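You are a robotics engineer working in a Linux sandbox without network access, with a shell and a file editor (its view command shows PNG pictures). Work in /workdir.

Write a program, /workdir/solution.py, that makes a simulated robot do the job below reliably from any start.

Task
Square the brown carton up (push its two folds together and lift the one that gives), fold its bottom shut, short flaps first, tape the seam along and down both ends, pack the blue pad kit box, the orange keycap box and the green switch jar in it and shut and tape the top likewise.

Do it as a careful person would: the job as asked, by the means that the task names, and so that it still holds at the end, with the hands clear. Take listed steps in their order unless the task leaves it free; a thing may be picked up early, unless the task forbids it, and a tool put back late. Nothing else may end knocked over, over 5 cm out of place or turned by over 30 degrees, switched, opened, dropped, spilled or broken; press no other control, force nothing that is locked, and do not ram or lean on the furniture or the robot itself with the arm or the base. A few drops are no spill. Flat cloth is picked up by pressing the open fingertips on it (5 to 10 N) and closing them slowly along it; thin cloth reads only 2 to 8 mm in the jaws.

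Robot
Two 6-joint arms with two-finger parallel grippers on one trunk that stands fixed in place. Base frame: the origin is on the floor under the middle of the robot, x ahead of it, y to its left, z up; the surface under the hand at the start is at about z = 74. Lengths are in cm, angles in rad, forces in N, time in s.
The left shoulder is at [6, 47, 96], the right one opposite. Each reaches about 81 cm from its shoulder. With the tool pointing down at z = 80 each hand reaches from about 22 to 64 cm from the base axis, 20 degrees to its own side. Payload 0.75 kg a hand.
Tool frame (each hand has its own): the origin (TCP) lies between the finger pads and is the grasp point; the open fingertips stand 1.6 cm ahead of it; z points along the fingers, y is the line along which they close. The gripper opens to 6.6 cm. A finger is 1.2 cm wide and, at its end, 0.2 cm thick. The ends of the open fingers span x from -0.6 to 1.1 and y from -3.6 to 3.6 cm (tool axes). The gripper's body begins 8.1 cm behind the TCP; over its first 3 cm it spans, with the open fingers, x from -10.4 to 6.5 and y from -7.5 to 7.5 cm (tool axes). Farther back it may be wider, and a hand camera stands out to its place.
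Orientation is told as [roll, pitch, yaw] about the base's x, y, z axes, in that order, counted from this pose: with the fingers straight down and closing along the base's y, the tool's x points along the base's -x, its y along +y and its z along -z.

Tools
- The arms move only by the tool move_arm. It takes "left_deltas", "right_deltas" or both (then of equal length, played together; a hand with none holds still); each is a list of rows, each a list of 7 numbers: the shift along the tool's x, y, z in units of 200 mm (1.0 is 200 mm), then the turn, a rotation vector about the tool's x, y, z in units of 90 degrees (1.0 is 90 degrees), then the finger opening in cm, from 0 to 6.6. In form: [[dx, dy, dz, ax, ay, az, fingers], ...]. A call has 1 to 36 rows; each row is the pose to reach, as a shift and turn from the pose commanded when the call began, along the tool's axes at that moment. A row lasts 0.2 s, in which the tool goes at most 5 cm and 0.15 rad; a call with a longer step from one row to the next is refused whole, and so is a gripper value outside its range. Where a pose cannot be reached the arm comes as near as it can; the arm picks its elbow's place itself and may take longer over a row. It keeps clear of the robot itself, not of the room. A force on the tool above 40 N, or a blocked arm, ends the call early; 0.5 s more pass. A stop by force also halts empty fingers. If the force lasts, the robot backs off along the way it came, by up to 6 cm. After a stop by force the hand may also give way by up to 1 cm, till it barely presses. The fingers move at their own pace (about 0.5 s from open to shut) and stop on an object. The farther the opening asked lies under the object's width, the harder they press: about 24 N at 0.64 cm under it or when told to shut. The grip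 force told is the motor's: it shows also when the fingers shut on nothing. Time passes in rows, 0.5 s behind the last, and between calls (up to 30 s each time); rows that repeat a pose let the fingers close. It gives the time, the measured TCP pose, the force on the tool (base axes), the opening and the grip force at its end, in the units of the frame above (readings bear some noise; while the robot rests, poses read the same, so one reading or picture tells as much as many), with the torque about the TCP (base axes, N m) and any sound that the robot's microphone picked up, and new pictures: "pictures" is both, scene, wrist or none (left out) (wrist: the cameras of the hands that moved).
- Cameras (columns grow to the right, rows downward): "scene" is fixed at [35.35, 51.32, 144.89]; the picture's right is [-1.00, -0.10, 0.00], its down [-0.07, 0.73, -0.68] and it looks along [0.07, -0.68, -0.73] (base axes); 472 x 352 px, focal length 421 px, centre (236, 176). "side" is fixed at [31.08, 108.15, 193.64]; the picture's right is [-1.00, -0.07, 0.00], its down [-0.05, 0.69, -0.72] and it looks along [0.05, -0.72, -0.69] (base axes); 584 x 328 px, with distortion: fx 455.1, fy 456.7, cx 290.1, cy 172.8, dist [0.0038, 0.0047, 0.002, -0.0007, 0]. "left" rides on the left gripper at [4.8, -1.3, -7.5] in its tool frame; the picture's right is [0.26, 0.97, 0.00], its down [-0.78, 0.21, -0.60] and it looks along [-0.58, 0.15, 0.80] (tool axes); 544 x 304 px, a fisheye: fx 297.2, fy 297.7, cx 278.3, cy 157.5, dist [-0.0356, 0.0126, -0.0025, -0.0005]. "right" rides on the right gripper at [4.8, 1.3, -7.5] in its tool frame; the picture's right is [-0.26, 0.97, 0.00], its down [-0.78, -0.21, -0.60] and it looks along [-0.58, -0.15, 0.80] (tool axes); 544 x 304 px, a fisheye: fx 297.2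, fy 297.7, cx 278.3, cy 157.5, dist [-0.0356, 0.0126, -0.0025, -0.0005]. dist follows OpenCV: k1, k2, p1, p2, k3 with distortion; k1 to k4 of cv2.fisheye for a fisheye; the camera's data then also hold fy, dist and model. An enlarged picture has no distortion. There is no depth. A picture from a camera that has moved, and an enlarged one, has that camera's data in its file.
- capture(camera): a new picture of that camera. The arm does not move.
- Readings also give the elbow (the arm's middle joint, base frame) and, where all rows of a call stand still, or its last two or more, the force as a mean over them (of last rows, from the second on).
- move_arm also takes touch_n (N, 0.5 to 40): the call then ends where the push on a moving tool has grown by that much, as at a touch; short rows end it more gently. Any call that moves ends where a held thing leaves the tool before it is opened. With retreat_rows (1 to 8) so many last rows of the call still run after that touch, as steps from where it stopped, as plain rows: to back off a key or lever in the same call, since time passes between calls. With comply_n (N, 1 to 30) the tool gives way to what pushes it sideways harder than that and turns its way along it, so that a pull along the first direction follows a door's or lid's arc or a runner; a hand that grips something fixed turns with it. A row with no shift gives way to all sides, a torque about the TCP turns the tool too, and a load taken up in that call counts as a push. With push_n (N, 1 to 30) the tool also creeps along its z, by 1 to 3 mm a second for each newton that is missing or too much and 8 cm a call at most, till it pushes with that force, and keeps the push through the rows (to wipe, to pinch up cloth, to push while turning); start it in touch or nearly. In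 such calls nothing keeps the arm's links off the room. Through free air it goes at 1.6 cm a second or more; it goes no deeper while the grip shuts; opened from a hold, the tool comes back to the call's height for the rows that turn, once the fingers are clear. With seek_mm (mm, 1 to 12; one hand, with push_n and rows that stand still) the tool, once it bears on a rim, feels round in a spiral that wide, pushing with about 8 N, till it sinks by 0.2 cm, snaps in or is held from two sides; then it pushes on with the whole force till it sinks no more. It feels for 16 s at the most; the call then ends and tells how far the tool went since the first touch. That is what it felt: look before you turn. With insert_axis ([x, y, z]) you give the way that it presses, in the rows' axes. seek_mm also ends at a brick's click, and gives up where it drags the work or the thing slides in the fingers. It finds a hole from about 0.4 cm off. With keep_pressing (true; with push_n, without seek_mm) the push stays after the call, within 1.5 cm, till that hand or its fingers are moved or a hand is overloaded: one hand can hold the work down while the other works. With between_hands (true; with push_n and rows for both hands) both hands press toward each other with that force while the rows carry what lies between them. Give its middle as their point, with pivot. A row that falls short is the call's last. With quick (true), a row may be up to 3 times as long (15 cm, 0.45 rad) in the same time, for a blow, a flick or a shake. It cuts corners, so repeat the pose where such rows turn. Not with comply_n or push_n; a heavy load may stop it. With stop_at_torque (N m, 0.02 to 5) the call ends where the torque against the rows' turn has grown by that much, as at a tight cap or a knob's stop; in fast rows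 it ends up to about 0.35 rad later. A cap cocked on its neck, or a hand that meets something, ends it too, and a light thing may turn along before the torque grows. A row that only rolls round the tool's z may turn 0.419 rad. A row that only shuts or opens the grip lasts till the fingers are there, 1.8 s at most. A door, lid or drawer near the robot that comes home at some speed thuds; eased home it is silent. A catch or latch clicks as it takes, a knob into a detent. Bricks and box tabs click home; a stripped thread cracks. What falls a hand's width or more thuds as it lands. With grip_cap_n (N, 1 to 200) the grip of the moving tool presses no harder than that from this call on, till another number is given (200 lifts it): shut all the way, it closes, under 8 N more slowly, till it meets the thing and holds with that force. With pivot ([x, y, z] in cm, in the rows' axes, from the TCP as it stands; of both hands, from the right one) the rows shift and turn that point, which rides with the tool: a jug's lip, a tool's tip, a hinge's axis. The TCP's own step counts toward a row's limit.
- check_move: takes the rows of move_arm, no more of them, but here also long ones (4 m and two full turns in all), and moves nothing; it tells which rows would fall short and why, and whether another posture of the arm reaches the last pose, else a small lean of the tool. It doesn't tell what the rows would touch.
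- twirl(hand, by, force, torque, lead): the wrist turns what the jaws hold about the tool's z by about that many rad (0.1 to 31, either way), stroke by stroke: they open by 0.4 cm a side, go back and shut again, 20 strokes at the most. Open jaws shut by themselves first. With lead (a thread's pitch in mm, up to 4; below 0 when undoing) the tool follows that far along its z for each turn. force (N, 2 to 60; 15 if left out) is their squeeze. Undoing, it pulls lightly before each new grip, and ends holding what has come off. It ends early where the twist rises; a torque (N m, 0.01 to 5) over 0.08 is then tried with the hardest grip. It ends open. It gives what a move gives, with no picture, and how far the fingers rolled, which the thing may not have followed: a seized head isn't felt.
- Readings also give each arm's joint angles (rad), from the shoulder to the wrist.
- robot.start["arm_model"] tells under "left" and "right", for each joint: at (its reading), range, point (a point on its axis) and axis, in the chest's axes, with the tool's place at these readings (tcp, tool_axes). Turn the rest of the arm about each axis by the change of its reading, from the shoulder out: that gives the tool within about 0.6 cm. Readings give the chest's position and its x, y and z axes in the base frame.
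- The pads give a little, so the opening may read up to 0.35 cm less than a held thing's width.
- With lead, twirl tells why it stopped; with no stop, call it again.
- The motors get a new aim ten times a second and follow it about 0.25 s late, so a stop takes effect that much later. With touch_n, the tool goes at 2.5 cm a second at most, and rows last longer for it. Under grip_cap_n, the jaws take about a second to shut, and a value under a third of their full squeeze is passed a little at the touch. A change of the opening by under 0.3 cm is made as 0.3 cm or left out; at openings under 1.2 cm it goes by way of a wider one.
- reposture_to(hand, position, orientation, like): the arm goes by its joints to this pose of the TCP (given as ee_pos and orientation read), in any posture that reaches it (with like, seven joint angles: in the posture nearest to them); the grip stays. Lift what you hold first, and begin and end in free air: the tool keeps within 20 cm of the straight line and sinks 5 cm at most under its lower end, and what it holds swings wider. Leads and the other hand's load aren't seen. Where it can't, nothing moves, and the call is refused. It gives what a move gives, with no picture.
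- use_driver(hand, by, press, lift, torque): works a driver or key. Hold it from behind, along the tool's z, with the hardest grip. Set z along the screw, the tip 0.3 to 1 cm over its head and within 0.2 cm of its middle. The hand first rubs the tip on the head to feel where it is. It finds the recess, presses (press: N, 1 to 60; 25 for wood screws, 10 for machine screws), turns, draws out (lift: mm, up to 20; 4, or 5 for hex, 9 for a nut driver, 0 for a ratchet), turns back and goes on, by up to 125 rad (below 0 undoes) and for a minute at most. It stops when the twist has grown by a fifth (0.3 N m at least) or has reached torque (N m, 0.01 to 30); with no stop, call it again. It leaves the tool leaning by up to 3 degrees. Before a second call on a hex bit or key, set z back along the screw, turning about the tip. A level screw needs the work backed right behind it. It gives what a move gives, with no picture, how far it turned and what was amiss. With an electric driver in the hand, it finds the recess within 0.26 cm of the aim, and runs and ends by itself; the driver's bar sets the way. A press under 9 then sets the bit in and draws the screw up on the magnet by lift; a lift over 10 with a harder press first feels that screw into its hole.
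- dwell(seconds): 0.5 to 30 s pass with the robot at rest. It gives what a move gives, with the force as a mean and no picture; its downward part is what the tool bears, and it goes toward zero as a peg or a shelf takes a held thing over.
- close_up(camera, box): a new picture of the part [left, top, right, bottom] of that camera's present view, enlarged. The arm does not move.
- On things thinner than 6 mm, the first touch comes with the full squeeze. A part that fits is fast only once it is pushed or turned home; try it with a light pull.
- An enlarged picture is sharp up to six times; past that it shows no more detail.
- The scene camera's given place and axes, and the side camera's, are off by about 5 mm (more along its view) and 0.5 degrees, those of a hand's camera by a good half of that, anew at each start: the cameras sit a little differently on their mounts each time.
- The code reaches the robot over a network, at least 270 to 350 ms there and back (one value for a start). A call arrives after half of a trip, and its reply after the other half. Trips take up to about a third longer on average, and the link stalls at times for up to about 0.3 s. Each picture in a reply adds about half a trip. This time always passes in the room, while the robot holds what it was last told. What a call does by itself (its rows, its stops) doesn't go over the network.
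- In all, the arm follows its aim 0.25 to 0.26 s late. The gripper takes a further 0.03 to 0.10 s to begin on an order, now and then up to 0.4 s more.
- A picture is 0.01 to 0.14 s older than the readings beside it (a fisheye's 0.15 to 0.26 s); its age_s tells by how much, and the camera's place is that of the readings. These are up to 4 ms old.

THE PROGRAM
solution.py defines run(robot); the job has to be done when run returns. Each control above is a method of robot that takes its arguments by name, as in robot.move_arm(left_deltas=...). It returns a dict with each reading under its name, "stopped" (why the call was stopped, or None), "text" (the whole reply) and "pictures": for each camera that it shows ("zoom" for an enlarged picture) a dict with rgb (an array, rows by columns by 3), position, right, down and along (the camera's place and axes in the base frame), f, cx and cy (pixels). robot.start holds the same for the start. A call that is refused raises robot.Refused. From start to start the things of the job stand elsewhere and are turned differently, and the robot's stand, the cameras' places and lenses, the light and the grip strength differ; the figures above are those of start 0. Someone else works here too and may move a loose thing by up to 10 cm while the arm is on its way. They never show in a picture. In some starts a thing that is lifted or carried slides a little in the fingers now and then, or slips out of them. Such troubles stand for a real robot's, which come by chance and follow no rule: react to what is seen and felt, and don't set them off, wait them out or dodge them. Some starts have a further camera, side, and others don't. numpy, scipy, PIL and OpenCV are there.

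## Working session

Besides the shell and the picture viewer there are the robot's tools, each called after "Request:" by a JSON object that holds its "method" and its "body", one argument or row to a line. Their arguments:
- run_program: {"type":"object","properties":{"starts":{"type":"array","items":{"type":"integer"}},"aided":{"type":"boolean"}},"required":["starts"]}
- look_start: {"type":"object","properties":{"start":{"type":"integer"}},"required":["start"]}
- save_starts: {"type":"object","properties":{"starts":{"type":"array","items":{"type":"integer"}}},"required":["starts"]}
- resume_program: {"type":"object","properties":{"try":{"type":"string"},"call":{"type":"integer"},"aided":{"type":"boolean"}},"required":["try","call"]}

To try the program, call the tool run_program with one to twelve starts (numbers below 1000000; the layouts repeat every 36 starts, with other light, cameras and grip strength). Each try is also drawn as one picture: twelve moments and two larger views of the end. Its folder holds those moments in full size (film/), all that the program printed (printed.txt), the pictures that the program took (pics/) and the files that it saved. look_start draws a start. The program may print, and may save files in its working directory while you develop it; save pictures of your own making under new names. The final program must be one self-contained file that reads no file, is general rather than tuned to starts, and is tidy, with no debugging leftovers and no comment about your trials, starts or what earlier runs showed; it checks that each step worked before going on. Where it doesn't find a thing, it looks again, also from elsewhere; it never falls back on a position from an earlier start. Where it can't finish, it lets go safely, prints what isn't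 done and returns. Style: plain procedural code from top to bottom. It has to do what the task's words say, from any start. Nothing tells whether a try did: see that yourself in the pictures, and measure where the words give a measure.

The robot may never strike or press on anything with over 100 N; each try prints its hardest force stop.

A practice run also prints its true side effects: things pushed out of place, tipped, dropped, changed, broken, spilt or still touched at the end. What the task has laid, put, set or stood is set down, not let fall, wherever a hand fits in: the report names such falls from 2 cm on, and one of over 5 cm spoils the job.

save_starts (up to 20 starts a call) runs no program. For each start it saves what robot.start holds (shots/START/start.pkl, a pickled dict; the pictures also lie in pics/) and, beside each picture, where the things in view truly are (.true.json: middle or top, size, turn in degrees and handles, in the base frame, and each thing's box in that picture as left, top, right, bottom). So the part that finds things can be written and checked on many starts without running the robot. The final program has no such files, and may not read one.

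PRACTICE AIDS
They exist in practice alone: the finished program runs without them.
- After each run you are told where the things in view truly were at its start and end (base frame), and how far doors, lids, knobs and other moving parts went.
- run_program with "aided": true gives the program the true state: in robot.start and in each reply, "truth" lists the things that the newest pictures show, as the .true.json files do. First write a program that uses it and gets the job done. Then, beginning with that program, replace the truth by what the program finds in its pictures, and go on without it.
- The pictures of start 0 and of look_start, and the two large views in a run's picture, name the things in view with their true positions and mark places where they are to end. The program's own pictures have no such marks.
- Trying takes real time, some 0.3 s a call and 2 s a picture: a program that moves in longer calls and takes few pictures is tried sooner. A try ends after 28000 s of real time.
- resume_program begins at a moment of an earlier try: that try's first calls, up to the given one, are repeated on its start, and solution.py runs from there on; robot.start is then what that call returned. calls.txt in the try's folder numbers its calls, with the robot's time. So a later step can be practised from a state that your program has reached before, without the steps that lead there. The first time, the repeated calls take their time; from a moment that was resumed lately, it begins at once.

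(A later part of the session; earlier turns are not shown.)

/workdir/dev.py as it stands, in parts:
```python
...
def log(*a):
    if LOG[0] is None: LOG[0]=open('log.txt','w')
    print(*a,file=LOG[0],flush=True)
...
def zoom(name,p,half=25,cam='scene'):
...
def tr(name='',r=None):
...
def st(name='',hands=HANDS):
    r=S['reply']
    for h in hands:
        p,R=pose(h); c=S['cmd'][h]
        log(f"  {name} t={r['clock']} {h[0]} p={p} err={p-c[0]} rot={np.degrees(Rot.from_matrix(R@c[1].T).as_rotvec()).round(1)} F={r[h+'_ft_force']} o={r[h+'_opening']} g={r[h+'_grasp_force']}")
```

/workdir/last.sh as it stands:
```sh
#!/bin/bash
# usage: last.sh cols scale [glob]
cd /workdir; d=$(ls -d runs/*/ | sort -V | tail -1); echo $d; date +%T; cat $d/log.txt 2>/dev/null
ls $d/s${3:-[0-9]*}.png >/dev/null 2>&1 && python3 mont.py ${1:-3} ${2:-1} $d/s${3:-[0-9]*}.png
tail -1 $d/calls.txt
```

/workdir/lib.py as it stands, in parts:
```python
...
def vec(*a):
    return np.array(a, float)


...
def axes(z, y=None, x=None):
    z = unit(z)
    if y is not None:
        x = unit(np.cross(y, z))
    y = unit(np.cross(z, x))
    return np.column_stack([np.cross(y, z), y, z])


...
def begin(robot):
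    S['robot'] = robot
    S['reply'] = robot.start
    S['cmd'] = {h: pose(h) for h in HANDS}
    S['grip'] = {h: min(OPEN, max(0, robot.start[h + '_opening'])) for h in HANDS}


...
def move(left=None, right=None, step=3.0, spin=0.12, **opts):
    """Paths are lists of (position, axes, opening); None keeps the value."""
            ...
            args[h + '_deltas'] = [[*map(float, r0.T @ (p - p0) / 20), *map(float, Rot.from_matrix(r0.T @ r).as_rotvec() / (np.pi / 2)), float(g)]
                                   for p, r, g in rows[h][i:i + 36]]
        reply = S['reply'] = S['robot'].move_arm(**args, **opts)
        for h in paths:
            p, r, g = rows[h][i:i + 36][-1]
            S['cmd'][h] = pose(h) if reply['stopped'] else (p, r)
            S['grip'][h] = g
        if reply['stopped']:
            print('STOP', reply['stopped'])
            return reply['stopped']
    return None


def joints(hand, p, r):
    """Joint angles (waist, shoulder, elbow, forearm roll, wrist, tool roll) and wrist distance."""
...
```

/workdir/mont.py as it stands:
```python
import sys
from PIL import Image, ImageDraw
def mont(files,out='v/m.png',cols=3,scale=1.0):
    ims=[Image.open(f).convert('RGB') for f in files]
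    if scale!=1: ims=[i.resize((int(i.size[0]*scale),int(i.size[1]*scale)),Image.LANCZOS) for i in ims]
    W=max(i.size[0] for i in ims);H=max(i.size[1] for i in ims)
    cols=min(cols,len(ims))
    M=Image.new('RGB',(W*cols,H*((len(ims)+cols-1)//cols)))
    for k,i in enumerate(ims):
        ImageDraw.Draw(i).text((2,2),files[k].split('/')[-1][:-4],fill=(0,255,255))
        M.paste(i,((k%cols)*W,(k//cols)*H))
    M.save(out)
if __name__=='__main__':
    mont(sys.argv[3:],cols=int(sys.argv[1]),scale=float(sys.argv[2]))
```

View /workdir/v/m.png

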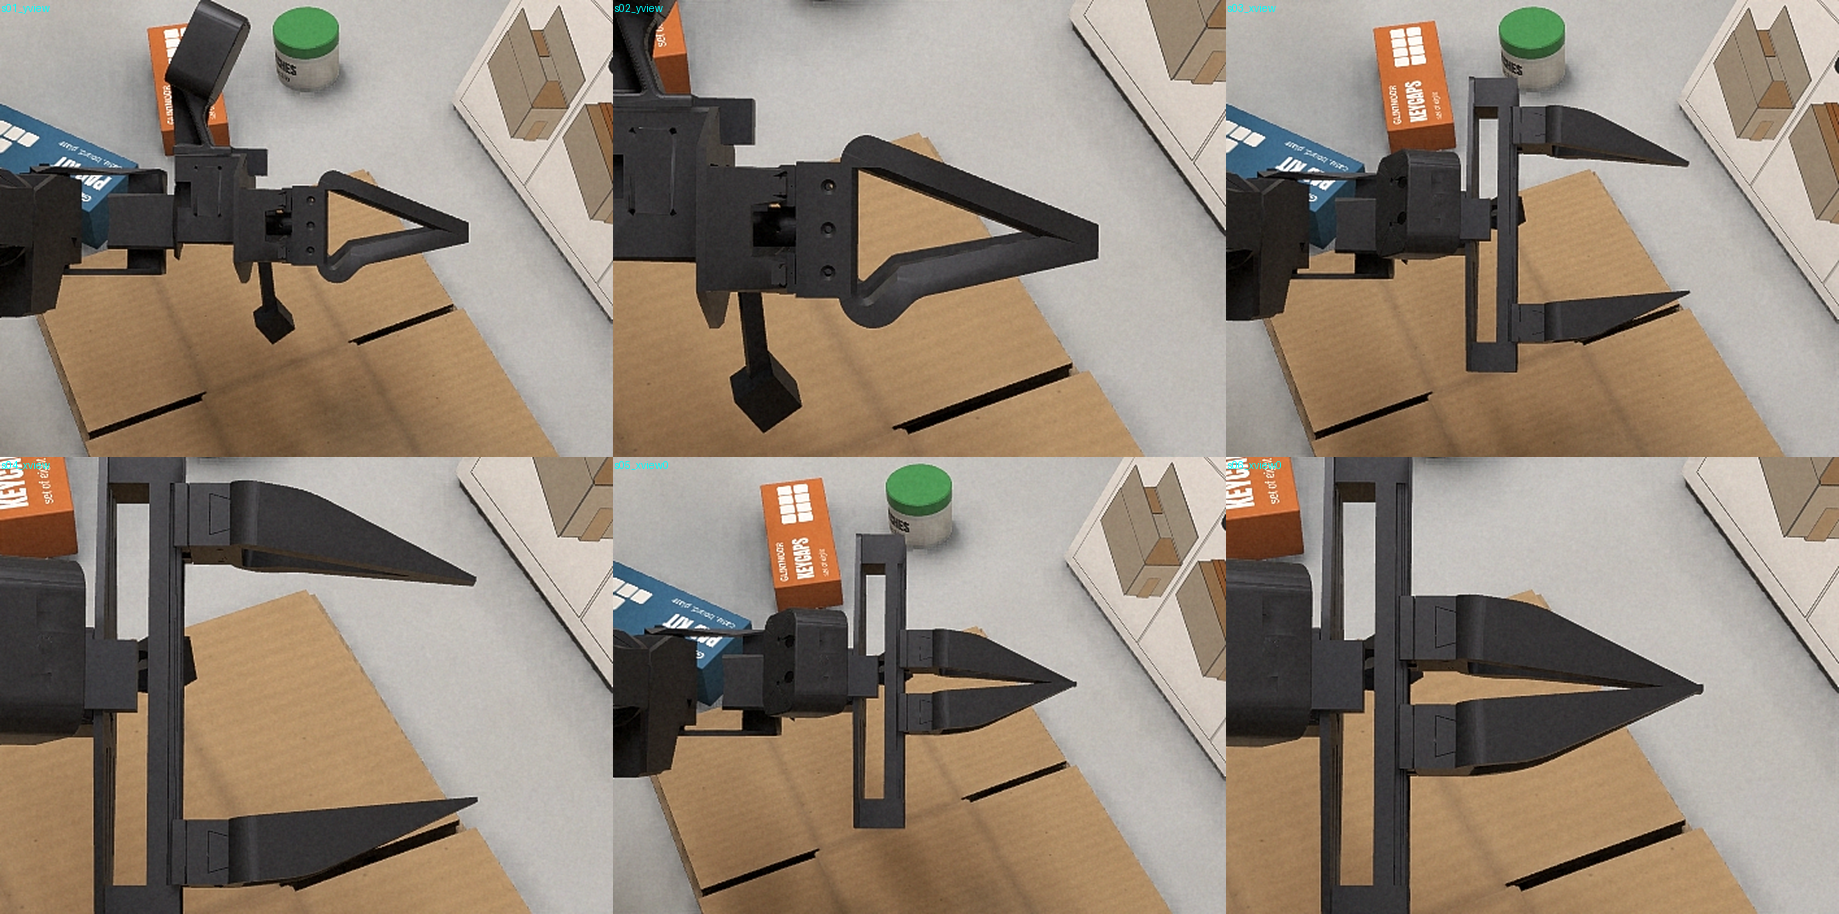

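```bash
cd /workdir
cat > solution.py <<'E'
import sys; sys.path.insert(0,'/workdir')
from dev import *
def tip(p,R,off=(0.4,0,1.6)): return np.asarray(p,float)-R@vec(*off)
def tilt(az,el): return vec(np.cos(np.radians(az))*np.cos(np.radians(el)),np.sin(np.radians(az))*np.cos(np.radians(el)),-np.sin(np.radians(el)))
def run(robot):
    begin(robot)
    X=37.3; A=7.0; B=-15.0
    RL=axes(tilt(-90,60),y=(1,0,0))
    RR=axes(tilt(90,35),x=(-1,0,0))
    log(RR, joints('right',vec(X,-30,76),RR), joints('left',vec(X,8,76),RL))
    lo=(0.4,3.3*np.sign(-RR[2,1]),1.6)
    move(left=(tip((X,A+1.5,84),RL),RL,4),right=(tip((X,B-18,84),RR,lo),RR,6.6)); st('above')
    for z in (76,75,74.5,74,73.5):
        move(left=(tip((X,A+1.5,z),RL),RL),right=(tip((X,B-18,z),RR,lo),RR)); st(f'z{z}')
    zoom('down',(X,-12,78),20)
    move(left=(tip((X,A+0.5,73.7),RL),RL),right=(tip((X,B-13,73.7),RR,lo),RR),step=0.5); st('in')
    tr('in',zoom('in',(X,-12,78),20))
    for th in (10,20,35,50,70,90,110):
        C=vec(X,B-15*np.cos(np.radians(th)),74.3+15*np.sin(np.radians(th)))
        F=vec(X,B-11.5*np.cos(np.radians(th)),74.0+11.5*np.sin(np.radians(th)))
        if th>=70: RL=axes(tilt(-90,45),y=(1,0,0))
        move(left=(tip((X,A+0.5,73.7),RL),RL),right=(tip(F,RR,lo),RR),step=1); st(f'th{th}')
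        tr(th,zoom(f'th{th}',(X,-12,78),20))
    move(right=(tip((X,B-5,86),RR,lo),RR),step=1)
    tr('rel',zoom('rel',(X,-12,78),20))
    move(right=(tip((X,B-20,82),RR,lo),RR),left=(tip((X,A+6,84),RL),RL),step=1)
    tr('rel',zoom('rel',(X,-12,78),20))
    r=robot.dwell(seconds=10); tr('dwell',r)
E
```

```text
(no output)
```

Request:
{"method": "run_program", "body": {
  "starts": [32],
  "aided": true
}}

```text
start 32: the program crashed; ended at 16 s after 11 calls; force stops 5, the hardest at 50 N; side effects: tape gun is still touched; picture: runs/006_start32/film.png
truly, at the start (base frame, cm): brown carton middle [37.3, -4.0, 74.2], turned -90.0 degrees; blue pad kit box middle [28.5, 14.5, 75.9], turned 125.0 degrees; brown carton inside top [32.8, -4.0, 81.8], turned -90.0 degrees; orange keycap box middle [40.9, 19.8, 75.3], turned 77.0 degrees; green switch jar middle [50.3, 19.0, 76.2], turned -90.0 degrees; brown carton left wall middle [37.3, -0.5, 74.8], turned to 2.0 degrees (shut 90.0, open 0.0); brown carton front bottom flap middle [28.4, -4.0, 74.2], turned to 0.0 degrees (shut 90.0, open 0.0); brown carton left bottom flap middle [28.8, -0.5, 74.8], turned to 0.0 degrees (shut 90.0, open 0.0); brown carton back wall middle [37.3, -19.0, 75.1], turned to 178.0 degrees (shut 90.0, open 0.0); brown carton back bottom flap middle [28.4, -19.0, 75.1], turned to 0.0 degrees (shut 90.0, open 0.0); brown carton front top flap middle [46.2, -4.0, 74.2], turned to 0.0 degrees (shut 90.0, open 0.0); brown carton left top flap middle [45.8, -0.5, 74.8], turned to 0.0 degrees (shut 90.0, open 0.0); brown carton right wall middle [37.3, -22.5, 74.4], turned to 2.0 degrees (shut 90.0, open 0.0); brown carton back top flap middle [46.2, -19.0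, 75.1], turned to 0.0 degrees (shut 90.0, open 0.0); brown carton right bottom flap middle [28.8, -22.5, 74.4], turned to -0.0 degrees (shut 90.0, open 0.0); brown carton right top flap middle [45.8, -22.5, 74.4], turned to -0.0 degrees (shut 90.0, open 0.0)
truly, at the end (base frame, cm): brown carton middle [37.3, -4.0, 74.2], turned -90.0 degrees; blue pad kit box middle [28.3, 14.5, 75.9], turned 124.0 degrees; brown carton inside top [32.8, -4.0, 81.8], turned -90.0 degrees; orange keycap box middle [40.9, 19.8, 75.3], turned 77.0 degrees; green switch jar middle [50.3, 19.0, 76.2], turned -90.0 degrees; brown carton left wall middle [37.3, -0.5, 74.8], turned to 2.0 degrees (shut 90.0, open 0.0); brown carton right wall middle [37.3, -22.5, 74.4], turned to 2.0 degrees (shut 90.0, open 0.0); brown carton right top flap middle [45.8, -22.5, 74.4], turned to -0.0 degrees (shut 90.0, open 0.0); brown carton back wall middle [37.3, -19.0, 75.1], turned to 178.0 degrees (shut 90.0, open 0.0); brown carton left top flap middle [45.8, -0.5, 74.8], turned to 0.0 degrees (shut 90.0, open 0.0); red tape gun middle [41.1, -37.7, 77.2], turned -14.0 degrees; brown carton back top flap middle [46.2, -19.0, 75.1], turned to 0.0 degrees (shut 90.0, open 0.0); brown carton left bottom flap middle [28.8, -0.5, 74.8], turned to 0.0 degrees (shut 90.0, open 0.0); brown carton front top flap middle [46.2, -4.0, 74.2], turned to 0.0 degrees (shut 90.0, open 0.0); brown carton right bottom flap middle [28.8, -22.5, 74.4], turned to -0.0 degrees (shut 90.0, open 0.0); brown carton front bottom flap middle [28.4, -4.0, 74.2], turned to 0.0 degrees (shut 90.0, open 0.0)
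truly, parts that move: brown carton left wall turns from 90 (shut) to 0 (open) degrees: 2 at the start, 2 to 2 on the way, 2 at the end; brown carton front bottom flap turns from 90 (shut) to 0 (open) degrees: 0 at the start, 0 to 0 on the way, 0 at the end; brown carton left bottom flap turns from 90 (shut) to 0 (open) degrees: 0 at the start, 0 to 0 on the way, 0 at the end; brown carton back wall turns from 90 (shut) to 0 (open) degrees: 178 at the start, 178 to 178 on the way, 178 at the end; brown carton back bottom flap turns from 90 (shut) to 0 (open) degrees: 0 at the start, 0 to 0 on the way, 0 at the end; brown carton front top flap turns from 90 (shut) to 0 (open) degrees: 0 at the start, 0 to 0 on the way, 0 at the end; brown carton left top flap turns from 90 (shut) to 0 (open) degrees: 0 at the start, 0 to 0 on the way, 0 at the end; brown carton right wall turns from 90 (shut) to 0 (open) degrees: 2 at the start, 2 to 2 on the way, 2 at the end
STOP stopped in row 1 (right hand): the force on the tool passed its limit at 40 N (the readings are from after the stop); the commanded pose is now the measured one
STOP stopped in row 2 (right hand): the force on the tool passed its limit at 49 N (the readings are from after the stop); the commanded pose is now the measured one
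STOP stopped in row 2 (right hand): the force on the tool passed its limit at 50 N (the readings are from after the stop); the commanded pose is now the measured one
STOP stopped in row 2 (right hand): the force on the tool passed its limit at 47 N (the readings are from after the stop); the commanded pose is now the measured one
STOP stopped in row 8 (right hand): the force on the tool passed its limit at 43 N (the readings are from after the stop); the commanded pose is now the measured one
Traceback (most recent call last):
  File "solution.py", line 23, in run
    tr(th,zoom(f'th{th}',(X,-12,78),20))
    ~~^^^^^^^^^^^^^^^^^^^^^^^^^^^^^^^^^^
  File "/workdir/dev.py", line 38, in tr
    T=truth(r); s=name+': '
                  ~~~~^~~~~
TypeError: unsupported operand type(s) for +: 'int' and 'str'
```

```bash
cd /workdir && ./last.sh 4 1
```

```text
runs/006_start32/
16:53:26
[[-1.    0.    0.  ]
 [ 0.    0.57  0.82]
 [-0.    0.82 -0.57]] (array([ 0.02,  0.65,  2.21,  1.4 ,  0.98, -1.23]), np.float64(32.446963814857135)) (array([ 0.75,  0.66,  1.77,  0.87,  0.5 , -1.56]), np.float64(42.75359256217481))
  above t=3.5 l p=[36.92  9.   85.68] err=[-0.38  0.05  0.09] rot=[ 0.4  0.1 -0.2] F=[-6.5, 4.7, 1.9] o=4.0 g=0.1
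  above t=3.5 r p=[ 37.73 -32.03  87.94] err=[0.03 0.39 0.32] rot=[ 0.6 -0.4  0.2] F=[0.5, 0.3, 3.1] o=6.6 g=0.0
  z76 t=4.9 l p=[37.41  8.48 78.18] err=[ 0.11 -0.47  0.59] rot=[-0.3 -0.3 -0.2] F=[0.5, -1.5, 4.2] o=4.0 g=0.0
  z76 t=4.9 r p=[ 38.2  -31.75  81.65] err=[0.5  0.67 2.03] rot=[ 2.  -1.9  0.1] F=[-12.3, -2.0, 33.6] o=6.46 g=0.0
  z75 t=5.7 l p=[37.33  8.5  78.12] err=[0. 0. 0.] rot=[0. 0. 0.] F=[-4.3, 3.4, 0.8] o=4.0 g=0.2
  z75 t=5.7 r p=[ 38.26 -31.71  81.73] err=[0. 0. 0.] rot=[0. 0. 0.] F=[-1.1, 0.4, 3.4] o=6.53 g=0.0
  z74.5 t=7.1 l p=[37.18  8.7  76.81] err=[0. 0. 0.] rot=[0. 0. 0.] F=[0.9, -0.2, -5.1] o=3.99 g=0.1
  z74.5 t=7.1 r p=[ 38.7  -31.62  81.77] err=[0. 0. 0.] rot=[0. 0. 0.] F=[3.1, 1.4, 0.8] o=6.53 g=0.1
  z74 t=8.4 l p=[37.63  8.45 76.93] err=[0. 0. 0.] rot=[0. 0. 0.] F=[2.1, -1.4, -1.4] o=4.0 g=0.1
  z74 t=8.4 r p=[ 38.76 -31.59  81.74] err=[0. 0. 0.] rot=[0. 0. 0.] F=[-1.5, 0.4, 2.1] o=6.51 g=0.0
  z73.5 t=9.7 l p=[37.35  8.7  75.89] err=[0. 0. 0.] rot=[0. 0. 0.] F=[1.6, -1.4, -5.0] o=4.0 g=0.0
  z73.5 t=9.7 r p=[ 38.98 -31.57  81.79] err=[0. 0. 0.] rot=[0. 0. 0.] F=[0.1, 0.0, 3.4] o=6.51 g=0.1
  in t=12.6 l p=[37.31  8.59 76.01] err=[0. 0. 0.] rot=[0. 0. 0.] F=[-1.7, 1.8, 0.3] o=3.99 g=0.1
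  in t=12.6 r p=[ 39.82 -30.67  81.7 ] err=[0. 0. 0.] rot=[0. 0. 0.] F=[-0.1, 0.9, 1.8] o=6.53 g=0.0
in: C[37.3, -4.0, 74.2] y-90.0 t0 baT=0 baW=178 frB=0 frT=0 leB=0 leT=0 leW=2 riB=-0 riT=-0 riW=2 gun[41.3, -41.0, 77.1] y-14.0 t4 h[[31.8, -40.5, 77.2]]
  th10 t=15.1 l p=[37.56  8.25 75.53] err=[0.26 0.3  0.24] rot=[-0.3  0.1  0.2] F=[-5.5, 6.8, 3.6] o=4.0 g=0.1
  th10 t=15.1 r p=[ 39.85 -27.2   81.39] err=[ 2.15 -1.46  1.77] rot=[ 0.8 -4.1 -2.4] F=[-3.1, -10.6, 29.4] o=6.54 g=0.1
11 15.4 s close_up
```

View /workdir/v/m.png

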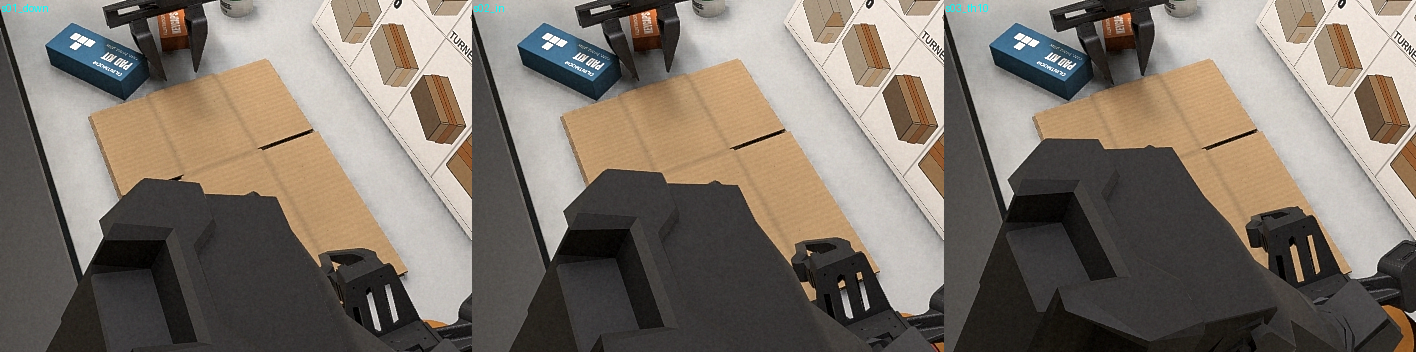

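```bash
cd /workdir && sed -i "s/s=name+': '/s=str(name)+': '/" dev.py && sed -i "s/print('STOP', reply\['stopped'\])/print('STOP', reply['clock'], reply['stopped'][:100])/" lib.py && cat >> dev.py <<'E'
def tip(p,R,off=(0.4,0,1.6)): return np.asarray(p,float)-R@vec(*off)
def tilt(az,el): return vec(np.cos(np.radians(az))*np.cos(np.radians(el)),np.sin(np.radians(az))*np.cos(np.radians(el)),-np.sin(np.radians(el)))
E
cat > solution.py <<'E'
import sys; sys.path.insert(0,'/workdir')
from dev import *
def run(robot):
    begin(robot)
    X=37.3; A=7.0; B=-15.0
    Z=lambda n: tr(n,zoom(n,(X,-12,80),20,'side'))
    RL=axes(tilt(-90,65),y=(1,0,0))
    RR=axes(tilt(90,65),x=(-1,0,0))
    lo=(0.4,3.3*np.sign(-RR[2,1]),1.6)
    move(left=(tip((X+1,A+1.5,84),RL),RL,3),right=(tip((X,B-16.5,84),RR,lo),RR,6.6)); st('above')
    for z in (76,75,74.5,74,73.5,73):
        move(left=(tip((X+1,A+1.5,z),RL),RL),right=(tip((X,B-16.5,z),RR,lo),RR)); st(f'z{z}')
    Z('down')
    move(left=(tip((X+1,A+0.5,73.7),RL),RL),right=(tip((X,B-13.5,73.7),RR,lo),RR),step=0.5); st('in')
    Z('in')
    for th in (10,20,35,50,70,90,110):
        rr=13.5 if th<30 else 13
        F=vec(X,B-rr*np.cos(np.radians(th)),74.0+rr*np.sin(np.radians(th)))
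        if th>=70: RL=axes(tilt(-90,50),y=(1,0,0))
        move(left=(tip((X+1,A+0.5,73.7),RL),RL),right=(tip(F,RR,lo),RR),step=1); st(f'th{th}')
        Z(f'th{th}')
    move(right=(tip((X,B-5,86),RR,lo),RR),step=1)
    Z('rel')
    move(right=(tip((X,B-20,90),RR,lo),RR),left=(tip((X,A+6,84),RL),RL),step=1)
    Z('rel')
    r=robot.dwell(seconds=10); tr('dwell',r)
E
```

```text
(no output)
```

Request:
{"method": "run_program", "body": {
  "starts": [32],
  "aided": true
}}

```text
start 32: the program ran to its end; ended at 47 s after 29 calls; force stops 1, the hardest at 40 N; side effects: none; picture: runs/007_start32/film.png
truly, at the start (base frame, cm): brown carton middle [37.3, -4.0, 74.2], turned -90.0 degrees; blue pad kit box middle [28.5, 14.5, 75.9], turned 125.0 degrees; brown carton inside top [32.8, -4.0, 81.8], turned -90.0 degrees; orange keycap box middle [40.9, 19.8, 75.3], turned 77.0 degrees; green switch jar middle [50.3, 19.0, 76.2], turned -90.0 degrees; brown carton left wall middle [37.3, -0.5, 74.8], turned to 2.0 degrees (shut 90.0, open 0.0); brown carton front bottom flap middle [28.4, -4.0, 74.2], turned to 0.0 degrees (shut 90.0, open 0.0); brown carton left bottom flap middle [28.8, -0.5, 74.8], turned to 0.0 degrees (shut 90.0, open 0.0); brown carton back wall middle [37.3, -19.0, 75.1], turned to 178.0 degrees (shut 90.0, open 0.0); brown carton back bottom flap middle [28.4, -19.0, 75.1], turned to 0.0 degrees (shut 90.0, open 0.0); brown carton front top flap middle [46.2, -4.0, 74.2], turned to 0.0 degrees (shut 90.0, open 0.0); brown carton left top flap middle [45.8, -0.5, 74.8], turned to 0.0 degrees (shut 90.0, open 0.0); brown carton right wall middle [37.3, -22.5, 74.4], turned to 2.0 degrees (shut 90.0, open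 0.0); brown carton back top flap middle [46.2, -19.0, 75.1], turned to 0.0 degrees (shut 90.0, open 0.0); brown carton right bottom flap middle [28.8, -22.5, 74.4], turned to -0.0 degrees (shut 90.0, open 0.0); brown carton right top flap middle [45.8, -22.5, 74.4], turned to -0.0 degrees (shut 90.0, open 0.0)
truly, at the end (base frame, cm): brown carton middle [38.6, -2.6, 74.2], turned -92.0 degrees; blue pad kit box middle [28.5, 15.5, 75.9], turned 128.0 degrees; brown carton inside top [34.2, -2.4, 81.8], turned -92.0 degrees; orange keycap box middle [40.9, 19.8, 75.3], turned 77.0 degrees; green switch jar middle [50.3, 19.0, 76.2], turned -90.0 degrees; brown carton left wall middle [38.8, 0.9, 74.8], turned to 2.0 degrees (shut 90.0, open 0.0); brown carton left bottom flap middle [30.3, 1.2, 74.8], turned to 0.3 degrees (shut 90.0, open 0.0); brown carton left top flap middle [47.3, 0.6, 74.8], turned to 0.3 degrees (shut 90.0, open 0.0); red tape gun middle [39.3, -42.0, 76.9], turned -10.0 degrees; brown carton front bottom flap middle [29.8, -2.3, 74.2], turned to 0.0 degrees (shut 90.0, open 0.0); brown carton right wall middle [37.9, -21.1, 74.4], turned to 2.0 degrees (shut 90.0, open 0.0); brown carton front top flap middle [47.5, -2.9, 74.2], turned to 0.0 degrees (shut 90.0, open 0.0); brown carton back wall middle [38.1, -17.6, 75.1], turned to 178.0 degrees (shut 90.0, open 0.0); brown carton right top flap middle [46.4, -21.4, 74.4], turned to 0.0 degrees (shut 90.0, open 0.0); brown carton right bottom flap middle [29.5, -20.8, 74.4], turned to -0.0 degrees (shut 90.0, open 0.0); brown carton back top flap middle [47.0, -17.9, 75.1], turned to 0.4 degrees (shut 90.0, open 0.0)
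truly, parts that move: brown carton left wall turns from 90 (shut) to 0 (open) degrees: 2 at the start, 2 to 2.1 on the way, 2 at the end; brown carton front bottom flap turns from 90 (shut) to 0 (open) degrees: 0 at the start, 0 to 0 on the way, 0 at the end; brown carton left bottom flap turns from 90 (shut) to 0 (open) degrees: 0 at the start, 0 to 0.4 on the way, 0.3 at the end; brown carton back wall turns from 90 (shut) to 0 (open) degrees: 178 at the start, 178 to 178 on the way, 178 at the end; brown carton back bottom flap turns from 90 (shut) to 0 (open) degrees: 0 at the start, 0 to 0 on the way, 0 at the end; brown carton front top flap turns from 90 (shut) to 0 (open) degrees: 0 at the start, 0 to 0 on the way, 0 at the end; brown carton left top flap turns from 90 (shut) to 0 (open) degrees: 0 at the start, 0 to 0.3 on the way, 0.3 at the end; brown carton right wall turns from 90 (shut) to 0 (open) degrees: 2 at the start, 2 to 2 on the way, 2 at the end
STOP 28.0 stopped in row 5 (right hand): the force on the tool passed its limit at 40 N (the readings are from
```

```bash
cd /workdir && ./last.sh 3 1
```

```text
runs/007_start32/
16:55:33
  above t=3.7 l p=[37.87  8.81 85.72] err=[-0.43 -0.    0.1 ] rot=[ 0.2  0.2 -0.2] F=[-7.1, 5.1, 1.6] o=3.0 g=0.1
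  above t=3.7 r p=[ 37.73 -28.78  87.27] err=[0.03 0.41 0.43] rot=[ 0.8 -0.5  0.1] F=[1.6, 0.9, 3.5] o=6.6 g=0.0
  z76 t=5.1 l p=[38.41  8.31 78.24] err=[ 0.11 -0.5   0.62] rot=[-0.5 -0.3 -0.1] F=[1.1, -1.9, 4.1] o=3.0 g=0.0
  z76 t=5.1 r p=[ 37.98 -28.77  79.41] err=[0.28 0.42 0.57] rot=[ 0.9 -0.6 -0.1] F=[2.1, -0.2, 2.6] o=6.6 g=0.0
  z75 t=6.0 l p=[38.43  8.31 77.18] err=[ 0.13 -0.5   0.56] rot=[-0.5 -0.4 -0. ] F=[1.2, -0.7, 3.4] o=3.0 g=0.1
  z75 t=6.0 r p=[ 37.99 -28.74  78.42] err=[0.29 0.45 0.58] rot=[ 1.  -0.7 -0.2] F=[1.8, -0.3, 2.9] o=6.6 g=0.2
  z74.5 t=7.0 l p=[38.33  8.39 76.54] err=[ 0.03 -0.42  0.42] rot=[-0.3 -0.1  0. ] F=[-1.6, 0.8, 2.5] o=3.0 g=0.0
  z74.5 t=7.0 r p=[ 37.93 -28.77  77.83] err=[0.23 0.42 0.49] rot=[ 0.9 -0.5 -0.3] F=[0.6, -0.6, 2.8] o=6.6 g=0.1
  z74 t=8.0 l p=[38.3   8.4  76.03] err=[ 0.   -0.41  0.41] rot=[-0.3 -0.1 -0.1] F=[-1.6, -0.4, 2.9] o=3.0 g=0.0
  z74 t=8.0 r p=[ 37.88 -28.76  77.33] err=[0.18 0.43 0.49] rot=[ 0.9 -0.5 -0.2] F=[0.9, 0.2, 2.9] o=6.6 g=0.0
  z73.5 t=9.0 l p=[38.31  8.42 75.6 ] err=[ 0.01 -0.39  0.48] rot=[-0.3 -0.1 -0.1] F=[-0.5, 2.0, 4.1] o=3.0 g=0.0
  z73.5 t=9.0 r p=[ 37.89 -28.78  76.8 ] err=[0.19 0.41 0.46] rot=[ 0.9 -0.5 -0.2] F=[0.2, 0.2, 3.2] o=6.6 g=0.1
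  z73 t=10.0 l p=[38.38  8.41 75.56] err=[ 0.08 -0.4   0.94] rot=[-0.6 -0.1 -0. ] F=[-4.8, 5.1, 12.0] o=2.92 g=0.1
  z73 t=10.0 r p=[ 37.9  -28.82  76.73] err=[0.2  0.37 0.89] rot=[ 1.1 -0.5 -0.3] F=[-5.4, -6.0, 17.9] o=6.58 g=0.0
down: C[37.3, -4.0, 74.2] y-90.0 t0 baB=0 baT=0 baW=178 frT=0 leB=0 leT=0 leW=2 riB=-0 riT=-0 riW=2 gun[39.3, -42.0, 76.9] y-10.0 t0 h[[29.8, -42.1, 76.9]]
  in t=12.8 l p=[38.72  8.3  75.6 ] err=[0.42 0.49 0.28] rot=[0.1 0.  0.3] F=[-6.0, 9.9, 5.2] o=3.0 g=0.0
  in t=12.8 r p=[ 37.83 -27.04  76.76] err=[ 0.13 -0.85  0.22] rot=[ 0.4 -0.1 -1.2] F=[-6.1, -8.8, 3.2] o=6.6 g=0.0
in: C[37.5, -3.3, 74.2] y-91.0 t0 baB=0 baT=0 baW=178 frT=0 leB=0 leT=0 leW=2 riB=-0 riT=-0 riW=2 gun[39.3, -42.0, 76.9] y-10.0 t0 h[[29.8, -42.1, 76.9]]
  th10 t=14.7 l p=[38.79  8.36 75.59] err=[0.49 0.55 0.27] rot=[ 0.1 -0.1  0.3] F=[-6.1, 9.9, 5.6] o=3.0 g=0.0
  th10 t=14.7 r p=[ 37.61 -26.92  78.45] err=[-0.09 -0.94 -0.74] rot=[-0.2  0.9 -1.2] F=[0.1, -6.2, -5.3] o=6.6 g=0.4
th10: C[37.4, -3.3, 74.7] y-91.0 t3 baB=0 baT=0 baW=178 frB=0 frT=0 leB=0 leT=0 leW=2 riB=-0 riT=-0 riW=2 
  th20 t=16.6 l p=[38.89  8.41 75.61] err=[0.59 0.6  0.29] rot=[ 0.1 -0.2  0.3] F=[-5.4, 9.6, 6.3] o=3.0 g=0.0
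  th20 t=16.6 r p=[ 37.79 -26.68  80.75] err=[ 0.09 -1.31 -0.71] rot=[-0.3  0.8 -1.5] F=[-1.3, -8.2, -5.4] o=6.6 g=0.3
th20: C[37.5, -3.2, 75.4] y-91.0 t6 baB=0 baT=0 baW=178 frB=0 frT=0 leB=0 leT=0 leW=2 riB=-0 riT=-0 riW=2 
  th35 t=18.7 l p=[39.31  8.72 75.62] err=[1.01 0.91 0.3 ] rot=[ 0.1 -0.2  1. ] F=[-3.8, 9.3, 4.5] o=2.99 g=0.0
  th35 t=18.7 r p=[ 37.54 -24.16  83.71] err=[-0.16 -0.83 -0.59] rot=[-0.3  0.8 -0.7] F=[-1.1, -4.6, -4.2] o=6.6 g=0.0
th35: C[37.5, -2.7, 77.0] y-92.0 t15 baB=0 baT=0 baW=178 frB=0 frT=0 leB=0 leT=0 leW=2 riB=-0 riT=-0 riW=2 
  th50 t=20.8 l p=[39.3   8.67 75.63] err=[1.   0.86 0.31] rot=[ 0.1 -0.2  1. ] F=[-4.1, 8.2, 5.5] o=3.0 g=0.1
  th50 t=20.8 r p=[ 37.6  -21.61  86.11] err=[-0.1  -0.57 -0.69] rot=[-0.2  0.9 -0.5] F=[-1.1, -3.7, -5.1] o=6.6 g=0.1
th50: C[37.5, -2.4, 78.2] y-92.0 t22 baB=0 baT=0 baW=178 frB=0 frT=0 leB=0 leT=0 leW=2 riB=-0 riT=-0 riW=2 
  th70 t=23.2 l p=[38.53  7.79 75.74] err=[ 0.23 -0.43  0.56] rot=[-0.1 -0.6 -0.2] F=[0.0, -0.6, 3.7] o=3.02 g=1.2
  th70 t=23.2 r p=[ 37.81 -17.81  88.73] err=[ 0.11 -0.68 -0.33] rot=[-0.1  0.4 -0.7] F=[-2.5, -5.7, -1.8] o=6.6 g=0.0
th70: C[37.2, -2.4, 79.8] y-92.0 t31 baB=0 baT=0 baW=178 frB=0 frT=0 leB=0 leT=0 leW=2 riB=-0 riT=-0 riW=2 
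  th90 t=25.6 l p=[39.33  8.62 75.67] err=[1.03 0.4  0.49] rot=[-0.4 -0.3  1.2] F=[0.3, 7.7, 8.1] o=3.06 g=1.4
  th90 t=25.6 r p=[ 40.05 -15.63  90.57] err=[ 2.35 -2.94  0.73] rot=[-0.2 -1.3 -3.1] F=[-6.5, -22.8, 11.0] o=6.6 g=0.6
th90: C[38.2, -1.2, 80.4] y-90.0 t35 baB=0 baT=0 baW=178 frB=0 frT=0 leB=0 leT=0 leW=2 riB=-0 riT=-0 riW=2 
  th110 t=28.0 l p=[40.34  9.8  75.73] err=[0. 0. 0.] rot=[0. 0. 0.] F=[-4.1, 3.2, 2.7] o=3.0 g=0.1
  th110 t=28.0 r p=[ 42.69 -14.52  90.77] err=[0. 0. 0.] rot=[0. 0. 0.] F=[5.9, 3.4, 0.2] o=6.6 g=0.0
th110: C[39.6, -0.1, 80.4] y-87.0 t35 baB=0 baT=0 baW=178 frB=-0 frT=0 leB=0 leT=0 leW=2 riB=-0 riT=-0 riW=2 
rel: C[38.4, -1.4, 79.6] y-94.0 t30 baB=0 baT=0 baW=178 frB=-0 frT=0 leB=0 leT=0 leW=2 riB=-0 riT=-0 riW=2 
rel: C[38.6, -2.6, 74.2] y-92.0 t0 baT=0 baW=178 frB=0 frT=0 leB=0 leT=0 leW=2 riB=-0 riT=0 riW=2 gun[39.3, -42.0, 76.9] y-10.0 t0 h[[29.8, -42.1, 76.9]]
dwell: C[38.6, -2.6, 74.2] y-92.0 t0 baT=0 baW=178 frB=0 frT=0 leB=0 leT=0 leW=2 riB=-0 riT=0 riW=2 gun[39.3, -42.0, 76.9] y-10.0 t0 h[[29.8, -42.1, 76.9]]
29 46.5 s dwell
```

View /workdir/v/m.png

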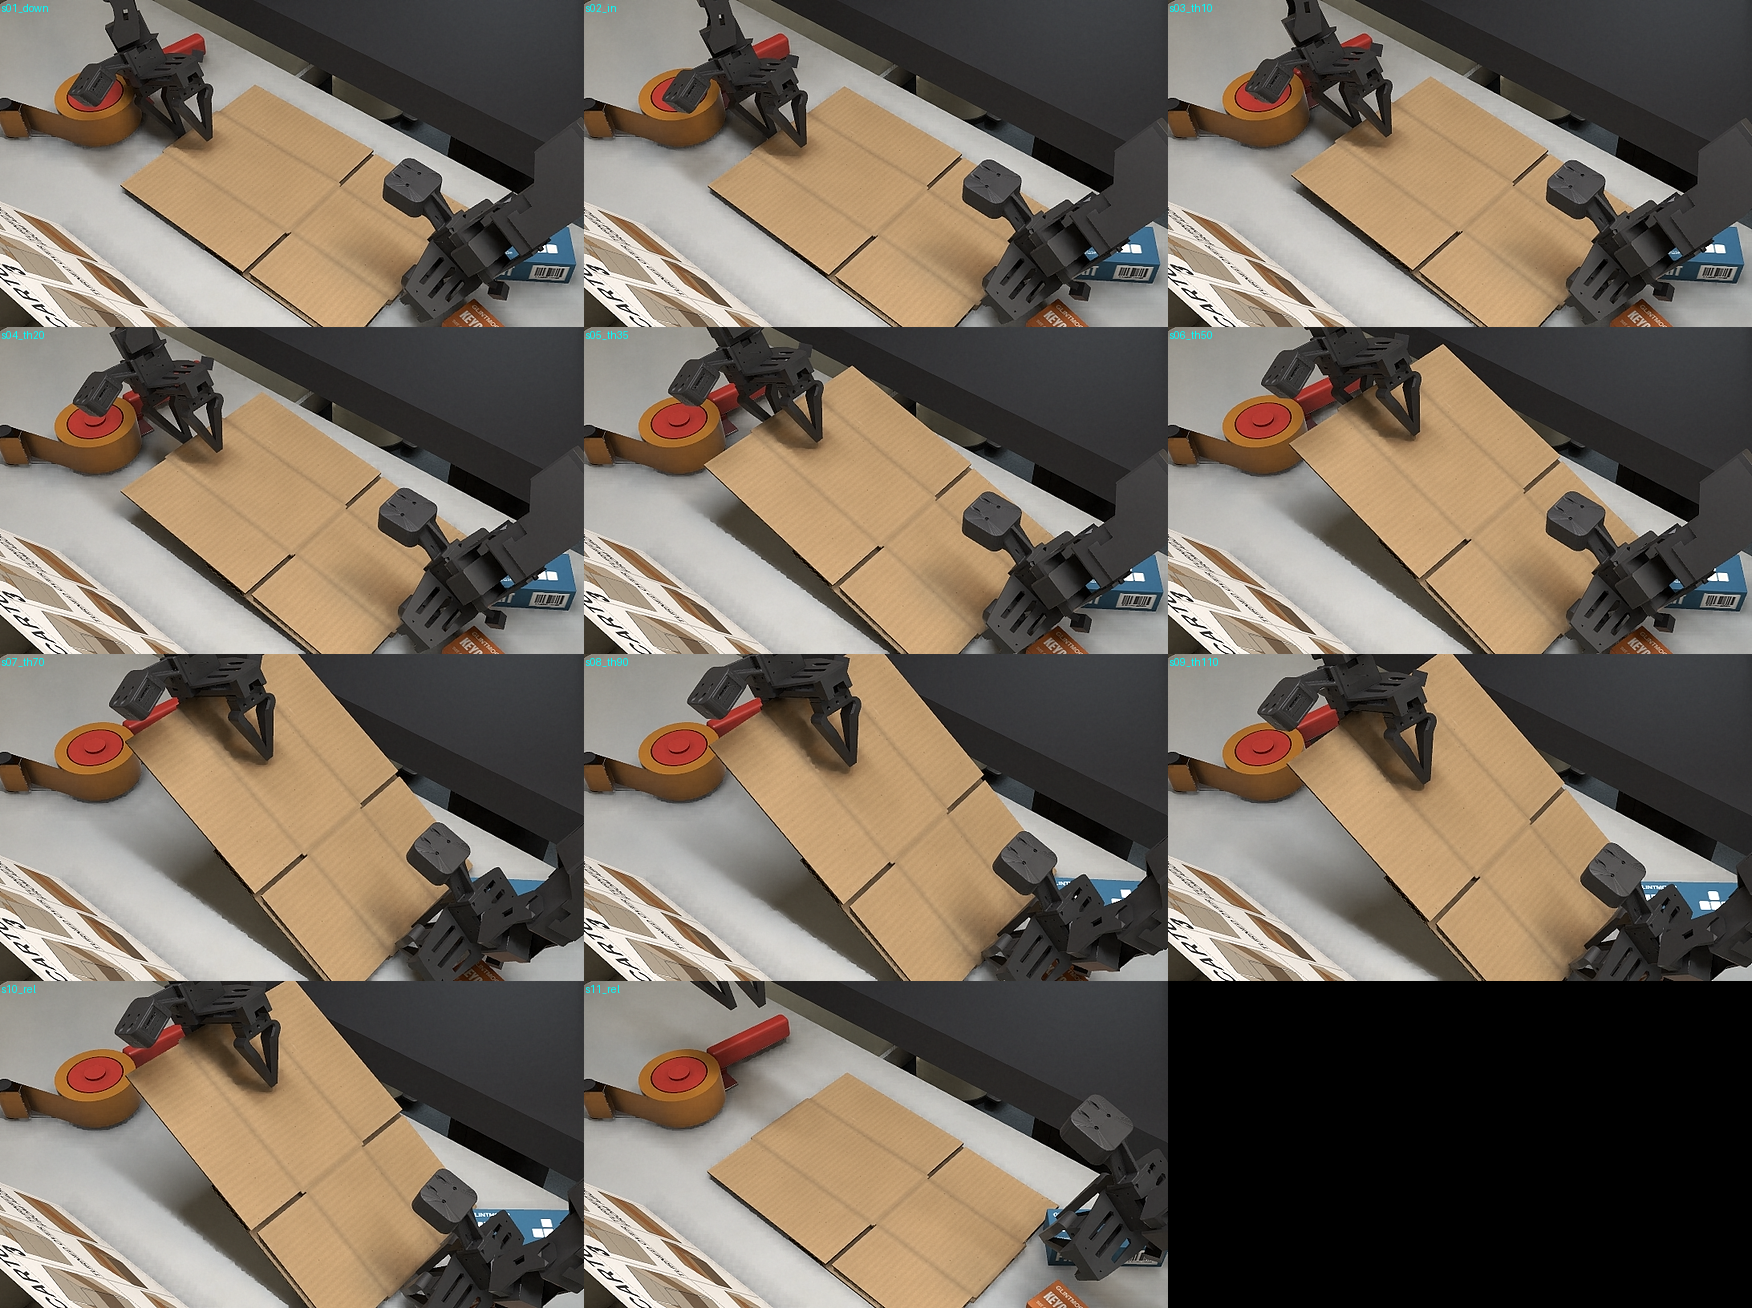

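```bash
cd /workdir
cat > solution.py <<'E'
import sys; sys.path.insert(0,'/workdir')
from dev import *
def run(robot):
    begin(robot)
    X=37.3; A=7.0; B=-15.0
    Z=lambda n: tr(n,zoom(n,(X,-12,80),20,'side'))
    RL=axes(tilt(-90,58),x=(-1,0,0))
    RR=axes(tilt(90,82),x=(-1,0,0))
    move(left=(tip((X,A+1.5,84),RL),RL,0),right=(tip((X,B-17,84),RR),RR,0)); st('above')
    move(left=(tip((X,A+1.5,73.5),RL),RL),right=(tip((X,B-17,73.6),RR),RR)); st(f'down')
    L=(tip((X,A-1.5,73.6),RL),RL)
    move(left=L,right=(tip((X,B-13.5,73.9),RR),RR),step=0.5); st('in')
    Z('in')
    for th,ov in ((8,2),(14,2),(20,1.5),(35,1.2),(50,1),(70,1),(90,1),(110,1)):
        F=vec(X,B-15*np.cos(np.radians(th))-0.7+ov,73.5+15*np.sin(np.radians(th)))
        if th>=70: RL=axes(tilt(-90,45),x=(-1,0,0))
        move(left=(tip((X,A+0.3-ov,73.6),RL),RL),right=(tip(F,RR),RR),step=0.7); st(f'th{th}')
        if th in (14,50,90,110): Z(f'th{th}')
        else: tr(th)
    move(right=(tip((X,B-2,88),RR),RR),step=1)
    Z('rel')
    move(right=(tip((X,B-15,90),RR),RR),left=(tip((X,A+6,84),RL),RL),step=1)
    Z('rel')
    r=robot.dwell(seconds=10); tr('dwell',r)
E
```

```text
(no output)
```

Request:
{"method": "run_program", "body": {
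  "starts": [32],
  "aided": true
}}

```text
start 32: the program ran to its end; ended at 47 s after 21 calls; force stops 0; side effects: none; picture: runs/008_start32/film.png
truly, at the start (base frame, cm): brown carton middle [37.3, -4.0, 74.2], turned -90.0 degrees; blue pad kit box middle [28.5, 14.5, 75.9], turned 125.0 degrees; brown carton inside top [32.8, -4.0, 81.8], turned -90.0 degrees; orange keycap box middle [40.9, 19.8, 75.3], turned 77.0 degrees; green switch jar middle [50.3, 19.0, 76.2], turned -90.0 degrees; brown carton left wall middle [37.3, -0.5, 74.8], turned to 2.0 degrees (shut 90.0, open 0.0); brown carton front bottom flap middle [28.4, -4.0, 74.2], turned to 0.0 degrees (shut 90.0, open 0.0); brown carton left bottom flap middle [28.8, -0.5, 74.8], turned to 0.0 degrees (shut 90.0, open 0.0); brown carton back wall middle [37.3, -19.0, 75.1], turned to 178.0 degrees (shut 90.0, open 0.0); brown carton back bottom flap middle [28.4, -19.0, 75.1], turned to 0.0 degrees (shut 90.0, open 0.0); brown carton front top flap middle [46.2, -4.0, 74.2], turned to 0.0 degrees (shut 90.0, open 0.0); brown carton left top flap middle [45.8, -0.5, 74.8], turned to 0.0 degrees (shut 90.0, open 0.0); brown carton right wall middle [37.3, -22.5, 74.4], turned to 2.0 degrees (shut 90.0, open 0.0); brown carton back top flap middle [46.2, -19.0, 75.1], turned to 0.0 degrees (shut 90.0, open 0.0); brown carton right bottom flap middle [28.8, -22.5, 74.4], turned to -0.0 degrees (shut 90.0, open 0.0); brown carton right top flap middle [45.8, -22.5, 74.4], turned to -0.0 degrees (shut 90.0, open 0.0)
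truly, at the end (base frame, cm): brown carton middle [39.1, -4.5, 74.2], turned -95.0 degrees; blue pad kit box middle [28.7, 16.4, 75.9], turned 133.0 degrees; brown carton inside top [34.7, -4.1, 81.8], turned -95.0 degrees; orange keycap box middle [39.9, 19.7, 75.3], turned 75.0 degrees; green switch jar middle [50.3, 19.0, 76.2], turned -90.0 degrees; brown carton left wall middle [39.8, 3.1, 81.1], turned to 62.3 degrees (shut 90.0, open 0.0); brown carton left bottom flap middle [31.4, 3.8, 81.1], turned to 1.3 degrees (shut 90.0, open 0.0); brown carton right wall middle [37.8, -19.1, 80.9], turned to 62.3 degrees (shut 90.0, open 0.0); brown carton left top flap middle [48.3, 2.3, 81.1], turned to -0.0 degrees (shut 90.0, open 0.0); brown carton right top flap middle [46.3, -19.9, 80.9], turned to -0.0 degrees (shut 90.0, open 0.0); brown carton right bottom flap middle [29.3, -18.3, 80.9], turned to -0.0 degrees (shut 90.0, open 0.0); brown carton back wall middle [38.5, -11.5, 87.8], turned to 117.7 degrees (shut 90.0, open 0.0); red tape gun middle [39.3, -42.0, 76.9], turned -10.0 degrees; brown carton back top flap middle [47.3, -12.3, 87.8], turned to 0.0 degrees (shut 90.0, open 0.0); brown carton back bottom flap middle [29.7, -10.7, 87.8], turned to 0.0 degrees (shut 90.0, open 0.0); brown carton front bottom flap middle [30.3, -3.7, 74.2], turned to 0.3 degrees (shut 90.0, open 0.0)
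truly, parts that move: brown carton left wall turns from 90 (shut) to 0 (open) degrees: 2 at the start, 2 to 122.2 on the way, 62.3 at the end; brown carton front bottom flap turns from 90 (shut) to 0 (open) degrees: 0 at the start, 0 to 0.3 on the way, 0.3 at the end; brown carton left bottom flap turns from 90 (shut) to 0 (open) degrees: 0 at the start, 0 to 1.4 on the way, 1.3 at the end; brown carton back wall turns from 90 (shut) to 0 (open) degrees: 178 at the start, 57.8 to 178 on the way, 117.7 at the end; brown carton back bottom flap turns from 90 (shut) to 0 (open) degrees: 0 at the start, 0 to 0 on the way, 0 at the end; brown carton front top flap turns from 90 (shut) to 0 (open) degrees: 0 at the start, 0 to 0.1 on the way, 0.1 at the end; brown carton left top flap turns from 90 (shut) to 0 (open) degrees: 0 at the start, 0 to 0 on the way, -0 at the end; brown carton right wall turns from 90 (shut) to 0 (open) degrees: 2 at the start, 2 to 122.2 on the way, 62.3 at the end
STOP 18.7 stopped in row 8 (right hand): the arm was blocked; the commanded pose is now the measured one
STOP 21.9 stopped in row 13 (right hand): the arm was blocked; the commanded pose is now the measured one
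```

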